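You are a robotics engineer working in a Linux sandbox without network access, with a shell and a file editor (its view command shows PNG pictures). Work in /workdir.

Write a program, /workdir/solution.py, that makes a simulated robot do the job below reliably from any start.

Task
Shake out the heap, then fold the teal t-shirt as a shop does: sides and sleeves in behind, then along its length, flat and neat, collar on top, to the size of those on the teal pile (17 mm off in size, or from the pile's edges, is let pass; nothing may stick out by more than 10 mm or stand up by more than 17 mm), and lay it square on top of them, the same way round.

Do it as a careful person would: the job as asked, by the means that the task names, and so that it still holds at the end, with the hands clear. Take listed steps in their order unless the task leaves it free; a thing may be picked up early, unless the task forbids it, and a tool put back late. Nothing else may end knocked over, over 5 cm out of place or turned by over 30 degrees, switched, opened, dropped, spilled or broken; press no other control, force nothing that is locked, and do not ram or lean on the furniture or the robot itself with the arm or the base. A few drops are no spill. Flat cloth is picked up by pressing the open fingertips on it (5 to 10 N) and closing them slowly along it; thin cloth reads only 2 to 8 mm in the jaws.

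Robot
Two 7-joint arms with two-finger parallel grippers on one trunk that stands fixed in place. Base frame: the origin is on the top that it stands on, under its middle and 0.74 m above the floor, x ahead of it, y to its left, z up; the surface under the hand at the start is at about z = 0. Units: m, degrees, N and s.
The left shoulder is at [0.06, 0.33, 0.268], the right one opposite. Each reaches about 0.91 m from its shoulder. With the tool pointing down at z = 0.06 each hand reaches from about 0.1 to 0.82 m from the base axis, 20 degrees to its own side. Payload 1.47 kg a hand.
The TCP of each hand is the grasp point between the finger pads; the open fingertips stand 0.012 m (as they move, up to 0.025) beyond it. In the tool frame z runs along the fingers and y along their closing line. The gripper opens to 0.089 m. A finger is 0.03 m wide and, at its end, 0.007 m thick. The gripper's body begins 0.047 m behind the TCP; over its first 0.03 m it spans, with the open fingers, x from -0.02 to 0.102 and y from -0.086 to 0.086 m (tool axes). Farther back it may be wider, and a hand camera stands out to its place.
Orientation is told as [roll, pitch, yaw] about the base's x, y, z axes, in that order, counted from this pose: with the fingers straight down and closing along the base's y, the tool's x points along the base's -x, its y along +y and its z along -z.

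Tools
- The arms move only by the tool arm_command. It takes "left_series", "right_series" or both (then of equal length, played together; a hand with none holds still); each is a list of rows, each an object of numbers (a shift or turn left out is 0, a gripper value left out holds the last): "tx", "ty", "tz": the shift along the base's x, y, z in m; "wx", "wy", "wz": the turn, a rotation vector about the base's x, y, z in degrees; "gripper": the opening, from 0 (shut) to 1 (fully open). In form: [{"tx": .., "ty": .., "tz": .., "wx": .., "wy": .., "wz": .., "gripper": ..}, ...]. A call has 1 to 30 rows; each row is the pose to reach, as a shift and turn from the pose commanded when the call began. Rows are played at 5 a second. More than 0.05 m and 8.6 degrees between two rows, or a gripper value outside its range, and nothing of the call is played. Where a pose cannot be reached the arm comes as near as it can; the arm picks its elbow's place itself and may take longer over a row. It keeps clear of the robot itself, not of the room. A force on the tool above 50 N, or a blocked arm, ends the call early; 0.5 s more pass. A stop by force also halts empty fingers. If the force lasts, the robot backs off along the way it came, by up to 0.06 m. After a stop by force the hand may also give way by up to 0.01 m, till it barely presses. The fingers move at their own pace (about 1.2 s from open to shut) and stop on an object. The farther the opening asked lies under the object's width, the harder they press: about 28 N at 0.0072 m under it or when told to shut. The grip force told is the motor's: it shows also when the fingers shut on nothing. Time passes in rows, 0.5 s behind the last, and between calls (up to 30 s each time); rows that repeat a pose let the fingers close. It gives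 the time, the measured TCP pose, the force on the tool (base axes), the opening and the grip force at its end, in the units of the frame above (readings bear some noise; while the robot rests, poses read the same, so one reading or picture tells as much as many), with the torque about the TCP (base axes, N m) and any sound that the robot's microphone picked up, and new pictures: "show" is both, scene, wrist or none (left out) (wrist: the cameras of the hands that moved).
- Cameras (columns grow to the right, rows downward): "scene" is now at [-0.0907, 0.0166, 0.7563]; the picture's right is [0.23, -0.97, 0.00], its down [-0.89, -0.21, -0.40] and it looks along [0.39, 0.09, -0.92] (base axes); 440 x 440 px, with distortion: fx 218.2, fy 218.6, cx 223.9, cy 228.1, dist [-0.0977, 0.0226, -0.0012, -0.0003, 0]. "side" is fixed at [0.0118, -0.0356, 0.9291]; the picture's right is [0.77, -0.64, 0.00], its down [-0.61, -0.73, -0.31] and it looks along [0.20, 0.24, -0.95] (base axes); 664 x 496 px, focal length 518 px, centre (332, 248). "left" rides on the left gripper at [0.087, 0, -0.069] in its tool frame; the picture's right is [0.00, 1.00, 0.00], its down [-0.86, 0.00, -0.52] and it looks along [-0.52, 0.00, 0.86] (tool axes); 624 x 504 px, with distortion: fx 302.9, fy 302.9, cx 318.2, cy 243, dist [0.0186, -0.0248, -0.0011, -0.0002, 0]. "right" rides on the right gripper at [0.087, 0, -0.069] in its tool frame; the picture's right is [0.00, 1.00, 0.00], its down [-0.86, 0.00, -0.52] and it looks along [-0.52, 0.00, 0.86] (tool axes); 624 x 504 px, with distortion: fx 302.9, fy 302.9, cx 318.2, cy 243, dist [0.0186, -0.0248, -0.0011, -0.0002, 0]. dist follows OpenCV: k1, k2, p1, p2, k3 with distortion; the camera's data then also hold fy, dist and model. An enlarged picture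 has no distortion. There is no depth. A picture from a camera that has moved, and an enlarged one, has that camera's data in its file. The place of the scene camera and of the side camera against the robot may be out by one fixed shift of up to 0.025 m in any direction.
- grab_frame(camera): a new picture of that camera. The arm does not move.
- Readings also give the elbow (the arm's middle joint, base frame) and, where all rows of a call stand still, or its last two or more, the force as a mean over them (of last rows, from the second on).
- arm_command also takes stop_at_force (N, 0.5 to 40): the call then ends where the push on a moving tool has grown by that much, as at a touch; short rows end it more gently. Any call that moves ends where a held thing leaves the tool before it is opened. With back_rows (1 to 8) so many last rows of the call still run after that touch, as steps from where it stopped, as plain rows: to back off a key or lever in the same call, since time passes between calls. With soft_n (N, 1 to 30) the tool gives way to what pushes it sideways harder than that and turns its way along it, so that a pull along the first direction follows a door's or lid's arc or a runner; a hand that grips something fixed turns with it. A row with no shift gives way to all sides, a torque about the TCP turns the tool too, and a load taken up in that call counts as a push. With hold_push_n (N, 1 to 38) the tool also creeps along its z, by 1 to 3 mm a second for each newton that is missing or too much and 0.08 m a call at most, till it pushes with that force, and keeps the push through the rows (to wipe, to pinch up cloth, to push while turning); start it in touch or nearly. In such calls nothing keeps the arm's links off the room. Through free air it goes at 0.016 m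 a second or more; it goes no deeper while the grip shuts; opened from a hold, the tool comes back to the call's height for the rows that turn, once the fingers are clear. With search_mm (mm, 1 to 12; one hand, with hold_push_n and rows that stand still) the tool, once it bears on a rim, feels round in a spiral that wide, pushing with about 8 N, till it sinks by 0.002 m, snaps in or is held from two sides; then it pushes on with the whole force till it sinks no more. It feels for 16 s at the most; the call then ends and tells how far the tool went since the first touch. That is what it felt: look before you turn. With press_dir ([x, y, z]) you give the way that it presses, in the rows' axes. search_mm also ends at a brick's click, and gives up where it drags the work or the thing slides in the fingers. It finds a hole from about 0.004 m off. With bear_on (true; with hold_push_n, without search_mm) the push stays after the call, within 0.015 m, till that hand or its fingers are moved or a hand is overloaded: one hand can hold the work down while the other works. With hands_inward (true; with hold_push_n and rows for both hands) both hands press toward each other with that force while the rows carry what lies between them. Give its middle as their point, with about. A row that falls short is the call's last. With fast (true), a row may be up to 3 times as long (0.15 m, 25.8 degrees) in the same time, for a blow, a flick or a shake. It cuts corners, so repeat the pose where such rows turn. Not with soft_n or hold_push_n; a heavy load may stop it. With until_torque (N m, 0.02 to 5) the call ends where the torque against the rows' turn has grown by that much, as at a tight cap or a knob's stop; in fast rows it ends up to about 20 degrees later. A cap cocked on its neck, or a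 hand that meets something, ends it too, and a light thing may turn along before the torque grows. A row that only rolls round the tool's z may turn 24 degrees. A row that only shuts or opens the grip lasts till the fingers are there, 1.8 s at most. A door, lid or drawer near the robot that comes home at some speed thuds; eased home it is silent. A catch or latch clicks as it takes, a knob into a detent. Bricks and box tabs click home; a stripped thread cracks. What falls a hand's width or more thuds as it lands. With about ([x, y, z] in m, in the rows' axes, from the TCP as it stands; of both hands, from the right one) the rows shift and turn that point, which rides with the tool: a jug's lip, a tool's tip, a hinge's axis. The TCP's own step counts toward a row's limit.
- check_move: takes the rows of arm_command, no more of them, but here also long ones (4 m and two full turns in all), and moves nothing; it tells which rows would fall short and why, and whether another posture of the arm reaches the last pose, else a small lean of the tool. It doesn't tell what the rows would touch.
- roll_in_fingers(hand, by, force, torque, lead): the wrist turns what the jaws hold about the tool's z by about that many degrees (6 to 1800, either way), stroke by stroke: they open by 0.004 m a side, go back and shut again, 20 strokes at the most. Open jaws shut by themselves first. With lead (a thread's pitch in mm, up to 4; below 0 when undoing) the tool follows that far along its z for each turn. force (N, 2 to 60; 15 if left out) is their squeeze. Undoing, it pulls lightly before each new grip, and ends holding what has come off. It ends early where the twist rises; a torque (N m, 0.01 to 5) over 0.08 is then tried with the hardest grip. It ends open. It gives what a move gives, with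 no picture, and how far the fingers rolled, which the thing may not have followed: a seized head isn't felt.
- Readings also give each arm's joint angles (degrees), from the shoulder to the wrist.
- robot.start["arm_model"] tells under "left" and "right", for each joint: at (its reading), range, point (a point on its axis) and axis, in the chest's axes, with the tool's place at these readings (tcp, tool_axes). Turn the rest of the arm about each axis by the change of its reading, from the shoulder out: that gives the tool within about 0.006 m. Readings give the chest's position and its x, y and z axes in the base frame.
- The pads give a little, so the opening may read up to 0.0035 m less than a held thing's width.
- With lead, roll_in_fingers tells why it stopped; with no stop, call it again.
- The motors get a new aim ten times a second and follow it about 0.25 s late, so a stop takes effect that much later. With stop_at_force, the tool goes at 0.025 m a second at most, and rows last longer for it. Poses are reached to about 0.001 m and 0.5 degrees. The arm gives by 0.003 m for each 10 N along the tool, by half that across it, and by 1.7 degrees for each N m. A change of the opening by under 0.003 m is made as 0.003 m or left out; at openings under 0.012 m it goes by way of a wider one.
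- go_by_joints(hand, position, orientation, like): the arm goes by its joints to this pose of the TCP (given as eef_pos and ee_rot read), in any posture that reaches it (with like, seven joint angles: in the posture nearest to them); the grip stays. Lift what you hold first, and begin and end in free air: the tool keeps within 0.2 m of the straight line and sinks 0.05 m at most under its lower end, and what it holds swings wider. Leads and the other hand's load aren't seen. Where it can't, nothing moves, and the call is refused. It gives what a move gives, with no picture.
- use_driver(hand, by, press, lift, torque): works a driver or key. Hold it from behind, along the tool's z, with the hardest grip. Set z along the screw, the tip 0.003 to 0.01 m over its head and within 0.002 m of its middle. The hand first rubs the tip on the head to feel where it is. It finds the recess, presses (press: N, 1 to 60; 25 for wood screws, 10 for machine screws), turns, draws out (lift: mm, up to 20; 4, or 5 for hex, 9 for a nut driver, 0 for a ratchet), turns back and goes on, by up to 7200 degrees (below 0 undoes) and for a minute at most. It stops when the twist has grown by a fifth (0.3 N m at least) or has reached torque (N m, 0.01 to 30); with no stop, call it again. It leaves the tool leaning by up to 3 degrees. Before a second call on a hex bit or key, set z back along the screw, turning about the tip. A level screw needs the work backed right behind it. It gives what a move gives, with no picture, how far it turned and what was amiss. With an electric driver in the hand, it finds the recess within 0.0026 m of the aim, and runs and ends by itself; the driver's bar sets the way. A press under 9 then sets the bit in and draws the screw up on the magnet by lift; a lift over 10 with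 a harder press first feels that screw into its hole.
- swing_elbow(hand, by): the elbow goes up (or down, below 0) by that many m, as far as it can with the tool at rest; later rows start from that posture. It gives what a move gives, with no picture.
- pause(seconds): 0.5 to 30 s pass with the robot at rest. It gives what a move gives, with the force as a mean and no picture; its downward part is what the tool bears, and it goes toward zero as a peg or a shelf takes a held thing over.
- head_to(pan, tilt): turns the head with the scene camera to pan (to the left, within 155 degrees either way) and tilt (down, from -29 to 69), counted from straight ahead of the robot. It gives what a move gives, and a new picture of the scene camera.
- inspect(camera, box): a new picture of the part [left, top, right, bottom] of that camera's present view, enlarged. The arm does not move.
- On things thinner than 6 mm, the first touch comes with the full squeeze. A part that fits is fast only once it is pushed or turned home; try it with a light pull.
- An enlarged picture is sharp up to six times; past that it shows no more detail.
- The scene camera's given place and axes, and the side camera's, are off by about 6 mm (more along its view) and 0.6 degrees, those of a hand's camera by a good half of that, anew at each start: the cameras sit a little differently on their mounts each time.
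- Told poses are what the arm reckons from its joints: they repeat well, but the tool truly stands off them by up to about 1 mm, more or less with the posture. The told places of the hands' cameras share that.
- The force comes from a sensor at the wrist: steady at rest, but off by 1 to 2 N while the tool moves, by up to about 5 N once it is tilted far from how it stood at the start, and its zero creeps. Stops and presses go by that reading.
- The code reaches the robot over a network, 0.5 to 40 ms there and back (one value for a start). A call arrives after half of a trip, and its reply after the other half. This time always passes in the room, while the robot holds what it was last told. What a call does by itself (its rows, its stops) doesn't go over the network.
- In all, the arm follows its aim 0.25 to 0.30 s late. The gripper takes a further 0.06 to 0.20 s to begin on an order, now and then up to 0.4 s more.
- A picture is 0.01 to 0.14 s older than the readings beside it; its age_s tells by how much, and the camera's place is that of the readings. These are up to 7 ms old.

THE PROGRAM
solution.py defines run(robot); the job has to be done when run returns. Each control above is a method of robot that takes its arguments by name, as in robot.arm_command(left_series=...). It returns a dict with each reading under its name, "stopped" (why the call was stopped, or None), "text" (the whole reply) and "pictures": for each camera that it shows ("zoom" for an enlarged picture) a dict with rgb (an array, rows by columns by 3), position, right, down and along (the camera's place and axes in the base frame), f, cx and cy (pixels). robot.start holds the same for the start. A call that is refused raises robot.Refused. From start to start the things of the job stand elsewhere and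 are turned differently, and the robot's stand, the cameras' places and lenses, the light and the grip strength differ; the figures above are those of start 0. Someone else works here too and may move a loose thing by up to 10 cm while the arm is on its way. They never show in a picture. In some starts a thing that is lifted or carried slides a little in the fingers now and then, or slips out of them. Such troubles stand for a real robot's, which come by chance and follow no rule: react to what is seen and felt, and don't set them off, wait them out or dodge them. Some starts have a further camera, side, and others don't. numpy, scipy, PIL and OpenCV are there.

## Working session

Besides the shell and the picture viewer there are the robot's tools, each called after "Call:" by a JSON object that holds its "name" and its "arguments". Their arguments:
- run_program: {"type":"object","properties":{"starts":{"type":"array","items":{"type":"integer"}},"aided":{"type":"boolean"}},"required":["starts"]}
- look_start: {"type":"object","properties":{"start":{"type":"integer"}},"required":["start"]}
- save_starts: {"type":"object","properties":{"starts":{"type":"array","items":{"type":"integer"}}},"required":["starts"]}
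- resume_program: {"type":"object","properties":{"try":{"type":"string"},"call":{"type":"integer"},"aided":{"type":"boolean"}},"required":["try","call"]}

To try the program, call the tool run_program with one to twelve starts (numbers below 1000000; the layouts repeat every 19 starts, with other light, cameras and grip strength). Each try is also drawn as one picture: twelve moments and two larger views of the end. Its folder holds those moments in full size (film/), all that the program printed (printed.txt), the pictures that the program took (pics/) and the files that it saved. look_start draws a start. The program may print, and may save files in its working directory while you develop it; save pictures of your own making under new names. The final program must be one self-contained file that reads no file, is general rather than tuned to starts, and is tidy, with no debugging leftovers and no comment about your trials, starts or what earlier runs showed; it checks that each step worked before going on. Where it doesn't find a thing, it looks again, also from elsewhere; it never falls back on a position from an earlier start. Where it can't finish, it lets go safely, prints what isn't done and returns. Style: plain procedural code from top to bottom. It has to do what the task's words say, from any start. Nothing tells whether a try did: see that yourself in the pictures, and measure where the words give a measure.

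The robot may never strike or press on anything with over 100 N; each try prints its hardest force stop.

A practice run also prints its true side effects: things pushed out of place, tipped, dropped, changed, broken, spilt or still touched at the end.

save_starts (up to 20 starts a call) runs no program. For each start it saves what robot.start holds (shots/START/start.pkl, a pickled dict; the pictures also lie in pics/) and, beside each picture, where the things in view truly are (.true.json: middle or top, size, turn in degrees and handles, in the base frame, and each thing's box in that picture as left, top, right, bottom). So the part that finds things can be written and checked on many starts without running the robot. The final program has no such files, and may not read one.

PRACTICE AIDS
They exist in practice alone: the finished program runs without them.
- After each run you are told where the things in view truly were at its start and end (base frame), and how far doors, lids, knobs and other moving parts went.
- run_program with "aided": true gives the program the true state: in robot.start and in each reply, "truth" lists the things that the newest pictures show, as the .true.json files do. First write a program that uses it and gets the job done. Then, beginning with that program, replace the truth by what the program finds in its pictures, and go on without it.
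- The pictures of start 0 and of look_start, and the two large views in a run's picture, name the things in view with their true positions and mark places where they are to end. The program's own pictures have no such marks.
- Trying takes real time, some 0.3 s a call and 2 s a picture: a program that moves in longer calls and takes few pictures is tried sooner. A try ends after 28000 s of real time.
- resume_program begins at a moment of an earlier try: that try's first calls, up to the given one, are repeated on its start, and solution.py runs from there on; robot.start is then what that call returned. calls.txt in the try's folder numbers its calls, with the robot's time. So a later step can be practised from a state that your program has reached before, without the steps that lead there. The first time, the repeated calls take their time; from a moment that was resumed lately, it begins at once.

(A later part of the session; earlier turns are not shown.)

View /tmp/a.png

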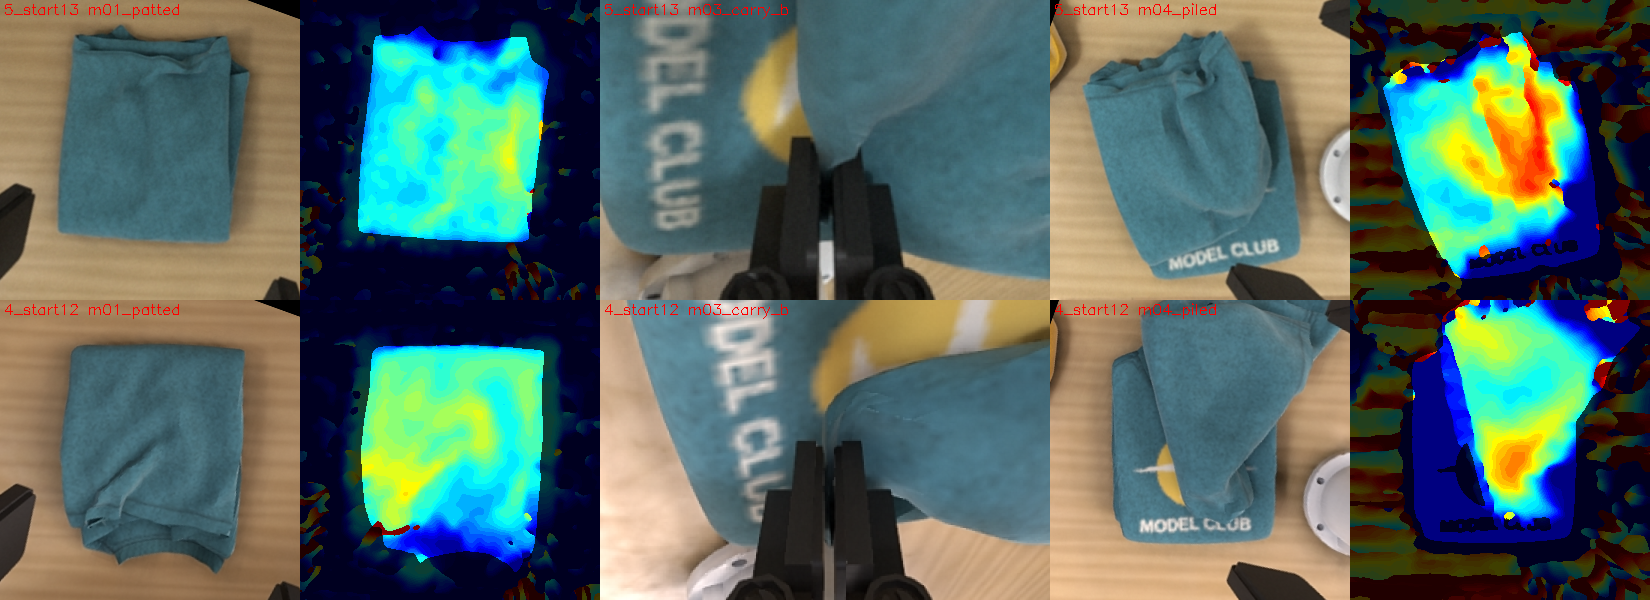

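```bash
cd /workdir; ls; wc -l src/*.py; cat mk.sh
```

```text
dev
mk.sh
pics
runs
shots
solution.py
src
start0
  182 src/a_body.py
  193 src/b_motion.py
   20 src/t.py
   66 src/x_debug.py
  229 src/x_first.py
   65 src/x_see.py
  755 total
cat src/a_body.py src/b_motion.py src/x_debug.py src/x_see.py src/x_first.py src/t.py > solution.py
```

```bash
cd /workdir; cat src/a_body.py src/b_motion.py
```

```text
import itertools

import cv2
import numpy as np
from scipy.spatial.transform import Rotation as Rot

HANDS = ('left', 'right')
OTHER = {'left': 'right', 'right': 'left'}
BASE = {'left': np.array([0.06, 0.33]), 'right': np.array([0.06, -0.33])}
SHOULDER_Z = 0.268
DOWN = np.diag([-1.0, 1.0, -1.0])
FULL = 0.089
S = {}


# ---------------------------------------------------------------- geometry
# A "stance" of a hand is [x, y, z, cam, tilt_x, tilt_y]: the lowest edge of the shut fingertips, the
# direction of its camera side and the way and angle that its fingertips lean (degrees).

def unit(a):
    return np.stack([np.cos(np.radians(a)), np.sin(np.radians(a))], -1)


def angle(v):
    v = np.asarray(v)
    return np.degrees(np.arctan2(v[..., 1], v[..., 0]))


def wrap(a):
    return (a + 180.0) % 360.0 - 180.0


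def norm(v):
    return np.linalg.norm(v, axis=-1)


def normed(v):
    return v / np.maximum(norm(v), 1e-9)[..., None]


def left_of(v):
    return np.stack([-v[..., 1], v[..., 0]], -1)


def dot(a, b):
    return np.sum(a * b, -1)


def stance(h, xy, z, cam=None, tilt=(0.0, 0.0)):
    az = angle(np.asarray(xy)[:2] - BASE[h])
    return np.array([xy[0], xy[1], z, az if cam is None else az + wrap(cam - az), tilt[0], tilt[1]])


def raised(V, dz):
    return V + np.array([0, 0, dz, 0, 0, 0])


def tip_offset(R):
    edge = np.clip(6 * R[..., 2, :2], -1, 1) * [0.015, 0.007]
    return 0.0245 * R[..., 2] - edge[..., :1] * R[..., 0] - edge[..., 1:] * R[..., 1]


def tool_pose(V):
    """TCP place and tool axes of stances."""
    V = np.asarray(V, float)
    flat = V.reshape(-1, 6)
    zero = np.zeros(len(flat))
    swing = Rot.from_rotvec(np.stack([flat[:, 5], -flat[:, 4], zero], 1), degrees=True)
    twist = Rot.from_rotvec(np.stack([zero, zero, flat[:, 3] + 180], 1), degrees=True)
    R = ((swing * twist).as_matrix() @ DOWN).reshape(V.shape[:-1] + (3, 3))
    return V[..., :3] - tip_offset(R), R


def stance_of(h, p, R):
    tilt = normed(R[:2, 2]) * np.degrees(np.arccos(np.clip(-R[2, 2], -1, 1)))
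    swing = Rot.from_rotvec([tilt[1], -tilt[0], 0], degrees=True).as_matrix()
    tips = p + tip_offset(R)
    return stance(h, tips, tips[2], angle((swing.T @ R)[:, 0]), tilt)


# ---------------------------------------------------------------- room for the arms
HAND_BALLS = np.array([[0, 0, 0], [0, 0.035, -0.06], [0, -0.035, -0.06], [0.085, 0, -0.08],
                       [0, 0, -0.11], [0, 0, -0.175], [0, 0, -0.24]])
RADII = np.array([0.02, 0.035, 0.035, 0.032, 0.048, 0.045, 0.05,
                  0.06, 0.05, 0.05, 0.06, 0.08, 0.07, 0.07, 0.09, 0.07, 0.065])


def limbs(h, V):
    """Balls that cover the arm with its elbow on top, and how far (m) its joints stay from their limits."""
    p, R = tool_pose(V)
    z = R[..., 2]
    shoulder = np.r_[BASE[h], SHOULDER_Z]
    flange = p - 0.247 * z
    fore = normed((flange - shoulder) * [1, 1, 0]) + [0, 0, 0.3]
    for _ in range(6):
        side = normed(fore - dot(fore, z)[..., None] * z)
        wrist = flange - 0.076 * side
        out = normed((wrist - shoulder) * [1, 1, 0])
        W = dot(wrist - shoulder, out) + 1j * (wrist[..., 2] - SHOULDER_Z)
        D = np.abs(W)
        E = 0.2977 * W / D * np.exp(1j * np.arccos(np.clip((D * D - 0.0347) / (0.5954 * D), -1, 1)))
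        f = (W - E) / np.abs(W - E) * np.exp(-0.2225j)
        fore = f.real[..., None] * out + f.imag[..., None] * [0, 0, 1]
    arm = np.stack([W, W - 0.09 * f, W - 0.18 * f, W - 0.27 * f, E, 0.68 * E, 0.36 * E, 0 * E, 0 * E - 0.11j, 0 * E - 0.21j], -1)
    arm = shoulder + arm.real[..., None] * out[..., None, :] + arm.imag[..., None] * [0, 0, 1]
    hand = p[..., None, :] + np.einsum('...ij,kj->...ki', R, HAND_BALLS)
    bend = np.degrees(np.arccos(np.clip(dot(fore, z), -1, 1)))
    roll = np.degrees(np.arccos(np.clip(dot(side, R[..., 0]), -1, 1)))
    up = normed([0, 0, 1] - fore[..., 2:] * fore)
    twist = np.degrees(np.arccos(np.clip(-dot(normed(z - dot(z, fore)[..., None] * fore), up), -1, 1)))
    joints = np.minimum.reduce([0.645 - D, D - 0.175, W.real - 0.07, (bend - 8) / 400, (150 - roll) / 600, (95 - twist) / 600])
    return np.concatenate([hand, arm], -2), joints


def slack(h, V):
    """Least room (m) that stances leave to the joints' limits, the walls, the shelf, the mast and the arm itself."""
    P, joints = limbs(h, V)
    gaps = np.hypot(P[..., 0] - np.clip(P[..., 0], -0.08, np.where(P[..., 2] < 0.2, 0.05, 0.0)), P[..., 1]) - 0.035
    for normal, offset, shelf in S['walls']:
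        a = offset - P[..., :2] @ normal
        gaps = np.minimum(gaps, a)
        if shelf:
            gaps = np.minimum(gaps, np.hypot(np.maximum(a - 0.24, 0), np.maximum(0.70 - P[..., 2], 0)))
    gaps[..., 1:7] = np.minimum(gaps[..., 1:7], P[..., 1:7, 2] + 0.02)
    own = norm(P[..., :7, None, :] - P[..., None, 14:, :]) - RADII[:7, None] - RADII[14:]
    return np.minimum.reduce([(gaps - RADII)[..., :12].min(-1), own.min((-1, -2)) + 0.015, joints])


def apart(L, R):
    """Least distance between the two arms, from their balls."""
    L, R = L.astype(np.float32), R.astype(np.float32)
    d2 = dot(L, L)[..., :, None] + dot(R, R)[..., None, :] - 2 * L @ np.swapaxes(R, -1, -2)
    return (np.sqrt(np.maximum(d2, 0)) - RADII[:, None] - RADII).min((-1, -2))


LEANS = np.arange(-40.0, 51.0, 10.0)
ENOUGH = 0.03
HOVER = 0.06


def with_hover(V):
    return np.concatenate([V, raised(V[..., [0, -1], :], HOVER)], -2)


def postures(h, way, keep):
    """The best ways for a hand to follow a path of stances, leaning about its closing line, either side forward."""
    f = np.linspace(0, 1, len(way))
    az = angle(way[:, :2] - BASE[h])
    options, costs = [], []
    for flip, a, b in itertools.product((0.0, 180.0), LEANS, LEANS):
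        if abs(a - b) <= 50:
            V = way.copy()
            V[:, 3] += az[0] + wrap(way[0, 3] + flip - az[0]) - way[0, 3]
            V[:, 4:] += (a + f * (b - a))[:, None] * unit(V[:, 3])
            options.append(V)
            costs.append((abs(a) + abs(b) + abs(a - b)) * 4e-5 + np.abs(V[:, 3] - az).max() * 2e-5)
    options, costs = np.array(options), np.array(costs)
    room = np.minimum(slack(h, with_hover(options)).min(1), ENOUGH)
    best = np.argsort(costs - room)[:keep]
    return options[best], room[best], costs[best]


def share_out(ways, keep=70):
    """Gives one or two paths to the hands. Returns the room that this leaves and each hand's stances."""
    found = []
    for order in (HANDS, HANDS[::-1]):
        sets = {h: postures(h, way, keep) for h, way in zip(order, ways)}
        if len(ways) == 1:
            V, room, cost = sets[order[0]]
            found.append((room[0] - cost[0], room[0], {order[0]: V[0]}))
            continue
        (VL, room_l, cost_l), (VR, room_r, cost_r) = sets['left'], sets['right']
        room = np.minimum(room_l[:, None], room_r)
        if room.max() > -0.03:
            L, R = limbs('left', with_hover(VL))[0], limbs('right', with_hover(VR))[0]
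            room = np.minimum(room, apart(L[:, None], R[None]).min(-1))
        else:
            room = room - 0.2
        score = room - cost_l[:, None] - cost_r
        i, j = np.unravel_index(score.argmax(), score.shape)
        found.append((score[i, j], room[i, j], {'left': VL[i], 'right': VR[j]}))
    return max(found, key=lambda f: f[0])[1:]


# ---------------------------------------------------------------- moving
class Halt(Exception):
    """A step that could not be done."""


def measured(h):
    r = S['last']
    return np.array(r[h + '_eef_pos']), Rot.from_euler('xyz', r[h + '_ee_rot'], degrees=True).as_matrix() @ DOWN


def take_reading(reply, hands=()):
    """Keeps a reply; the named hands are from now on taken to be aimed where they stand."""
    S['last'] = reply
    for h in hands:
        S['aim'][h] = stance_of(h, *measured(h))
    return reply


def force(h):
    return np.array(S['last'][h + '_wrist_force'])


def opening(h):
    return S['last'][h + '_finger_gap']


def play(robot, rows, gaps=None, **options):
    """Plays rows of stances (hand -> array), with openings (hand -> list). Tells whether all were reached."""
    count = len(next(iter(rows.values())))
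    for k in range(0, count, 30):
        series = {}
        for h, V in rows.items():
            p0, R0 = tool_pose(S['aim'][h])
            p, R = tool_pose(V[k:k + 30])
            steps = np.c_[p - p0, Rot.from_matrix(R @ R0.T).as_rotvec(degrees=True)]
            series[h + '_series'] = [dict(zip(('tx', 'ty', 'tz', 'wx', 'wy', 'wz'), map(float, s))) for s in steps]
            for row, gap in zip(series[h + '_series'], (gaps or {}).get(h, [])[k:]):
                if gap is not None:
                    row['gripper'] = min(float(gap) / FULL, 1.0)
        reply = take_reading(robot.arm_command(**series, **options))
        remark(reply)
        if reply['stopped'] or 'out of reach' in reply['text']:
            take_reading(reply, rows)
            return False
        for h, V in rows.items():
            S['aim'][h] = np.array(V[k:k + 30][-1])
    return True


def glide(robot, *legs, step=0.045, turn=8.0, **options):
    """Goes through legs (hand -> stance). A leg may also give 'gap', its own 'step' and its least 'rows'."""
    hands = [h for h in HANDS if any(h in leg for leg in legs)]
    now = {h: S['aim'][h] for h in hands}
    rows, gaps = {h: [] for h in hands}, {h: [] for h in hands}
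    for leg in legs:
        count = leg.get('rows', 1)
        for h in hands:
            p, R = tool_pose(np.linspace(now[h], leg.get(h, now[h]), 5))
            turned = np.degrees(Rot.from_matrix(R[1:] @ np.swapaxes(R[:-1], 1, 2)).magnitude())
            count = max(count, 4 * norm(np.diff(p, axis=0)).max() / leg.get('step', step), 4 * turned.max() / turn)
        count = int(np.ceil(count))
        for h in hands:
            rows[h] += list(np.linspace(now[h], leg.get(h, now[h]), count + 1)[1:])
            gaps[h] += [leg.get('gap') if h in leg else None] * count
            now[h] = rows[h][-1]
    return play(robot, {h: np.array(V) for h, V in rows.items()}, gaps, **options)


def grip(robot, hands, gap):
    take_reading(robot.arm_command(**{h + '_series': [{'gripper': gap / FULL}] for h in hands}))


def round_base(h, A, B, f):
    """Stances between two others, on a curve round the arm's base."""
    ends = []
    for V in (A, B):
        az, out = angle(V[:2] - BASE[h]), normed(V[:2] - BASE[h])
        ends.append([norm(V[:2] - BASE[h]), az, V[2], wrap(V[3] - az), V[4:] @ out, V[4:] @ left_of(out)])
    r, az, z, cam, ahead, aside = (np.array(ends[0]) + np.outer(f, np.subtract(ends[1], ends[0]))).T
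    out = unit(az)
    V = np.c_[BASE[h] + r[:, None] * out, z, az + cam, ahead[:, None] * out + aside[:, None] * left_of(out)]
    V[:, 3] += A[3] - (ends[0][1] + ends[0][3])
    return V


def resting(h):
    out = unit(S['rest'][h])
    return stance(h, BASE[h] + 0.36 * out, 0.2, tilt=5 * out)


def travel(robot, goals, gap=None):
    """Takes empty hands through free air to stances, the other hand making way if it has to."""
    start = dict(S['aim'])
    f = np.linspace(0, 1, 7)[1:]
    rest = {h: resting(h) for h in HANDS}
    plans = []
    for aside in ({}, rest) if len(goals) == 1 else ({},):
        end = {**start, **aside, **goals}
        lifted = {h: raised(V, max(HOVER - V[2], 0)) if end[h] is not V else V for h, V in start.items()}
        plans.append([lifted, end])
        for h in HANDS:
            o = OTHER[h]
            plans.append([lifted, {h: end[h], o: lifted[o]}, end])
            plans.append([lifted, {h: rest[h], o: end[o]}, end])
            plans.append([lifted, {h: rest[h], o: lifted[o]}, {h: rest[h], o: end[o]}, end])
    best = None
    for plan in plans:
        ways = {h: np.concatenate([round_base(h, a[h], b[h], f) for a, b in zip(plan, plan[1:])]) for h in HANDS}
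        room = np.minimum.reduce([slack(h, ways[h]) for h in HANDS] + [apart(*(limbs(h, ways[h])[0] for h in HANDS))])
        length = np.maximum(*(norm(np.diff(ways[h][:, :3], axis=0)) for h in HANDS)).sum()
        score = min(room.min(), ENOUGH) + 0.3 * min(room[-1], ENOUGH) - 0.005 * length - 0.001 * len(plan)
        if best is None or score > best[0]:
            best = score, plan, ways, room.min()
    _, plan, ways, room = best
    if room < 0.005: log('   travel room', round(room, 3), len(plan))
    moving = [h for h in HANDS if np.abs(ways[h] - start[h]).max() > 1e-6]
    marks = {h: np.vstack([plan[0][h], ways[h]]) for h in moving}
    for h in moving:
        marks[h][:, 3] = np.unwrap(marks[h][:, 3], period=360)
    keep = [i for i in range(len(ways['left']) + 1) if i % 2 == 0]
    done = glide(robot, *[dict({h: marks[h][i] for h in moving}, gap=gap if i else None) for i in keep
                          if i or any(plan[0][h][2] > start[h][2] for h in moving)], step=0.049, turn=8.4) if moving else True
    for h in moving:
        V = S['aim'][h]
        S['aim'][h] = stance(h, V, V[2], V[3], V[4:])
    return done


def forward(h, q):
    """TCP place, tool axes and the joints' points and axes at these joint angles."""
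    model = S['model'][h]
    R, t, points, axes = np.eye(3), np.array(S['chest']), [], []
    for a, p, qi, q0 in zip(model['axis'], model['point'], q, model['at']):
        a, p = normed(np.array(a)), np.array(p)
        points.append(R @ p + t)
        axes.append(R @ a)
        turn = Rot.from_rotvec(a * (qi - q0), degrees=True).as_matrix()
        t, R = t + R @ (p - turn @ p), R @ turn
    return R @ np.array(model['tcp']) + t, R @ np.array(model['tool_axes']).T, np.array(points), np.array(axes)


def jump(robot, h, V):
    """Goes by joints to a stance, in the posture with the elbow on top."""
    p, R = tool_pose(V)
    sign = -1.0 if h == 'left' else 1.0
    az = angle((p - 0.2 * R[:, 2])[:2] - BASE[h])
    q = np.array([sign * az, 10.0, 0.0, 110.0, 0.0, 60.0, sign * wrap(az - V[3])])
    free = [0, 1, 3, 4, 5, 6]
    for _ in range(40):
        t, Q, points, axes = forward(h, q)
        miss = np.r_[p - t, 0.3 * Rot.from_matrix(R @ Q.T).as_rotvec()]
        J = np.r_[np.cross(axes, t - points).T, 0.3 * axes.T][:, free]
        change = np.degrees(np.linalg.solve(J.T @ J + 1e-4 * np.eye(6), J.T @ miss))
        q[free] += change * min(1.0, 20.0 / max(np.abs(change).max(), 1e-9))
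    rpy = Rot.from_matrix(R @ DOWN.T).as_euler('xyz', degrees=True)
    reply = take_reading(robot.go_by_joints(hand=h, position=p.tolist(), orientation=rpy.tolist(), like=wrap(q).tolist()), [h])
    remark(reply)


def free_stance(h, xy, z, cam=None):
    """A stance that leans toward or away from the arm's base as little as leaves it room."""
    leans = np.arange(-40, 71, 2.0)
    V = np.array([stance(h, xy, z, cam, a * normed(np.asarray(xy)[:2] - BASE[h])) for a in leans])
    return V[np.argmin(np.abs(leans) * 2e-4 + np.maximum(0.025 - slack(h, V), 0))]


def view_stance(h, target, height=0.5, lean=31.0, cam=None, ahead=0.27):
    """A stance that puts the hand's camera at a height over a spot short of the target."""
    cam = angle(np.asarray(target)[:2] - BASE[h]) if cam is None else cam
    R = tool_pose([0, 0, 0, cam, *(lean * unit(cam))])[1]
    eye = np.r_[np.asarray(target)[:2] - ahead * height * unit(cam), height]
    return stance_of(h, eye - R @ [0.087, 0, -0.069], R)


# ---------------------------------------------------------------- taking and letting go of cloth
def pinch(robot, spots, gap, push=5.0):
    """Presses the open fingertips on the cloth at stances (at the cloth's height) and shuts them."""
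    travel(robot, {h: raised(V, HOVER) for h, V in spots.items()}, gap)
    glide(robot, dict({h: raised(V, 0.016) for h, V in spots.items()}, gap=gap))
    zero = {h: force(h)[2] for h in spots}
    aim = {h: raised(V, -0.002) for h, V in spots.items()}
    for _ in range(4):
        glide(robot, dict(aim, rows=2))
        felt = {h: force(h)[2] - zero[h] for h in spots}
        log('   press', {h: (round(felt[h], 1), round(aim[h][2], 4)) for h in spots})
        if all(abs(f - push) < 1.5 for f in felt.values()):
            break
        aim = {h: raised(aim[h], np.clip((f - push) * 0.0006, -0.004, 0.006) - (0.001 if f < 0.7 else 0)) for h, f in felt.items()}
    grip(robot, spots, 0.0)
    tell('pinched', list(spots))
    return {h: opening(h) for h in spots}
```

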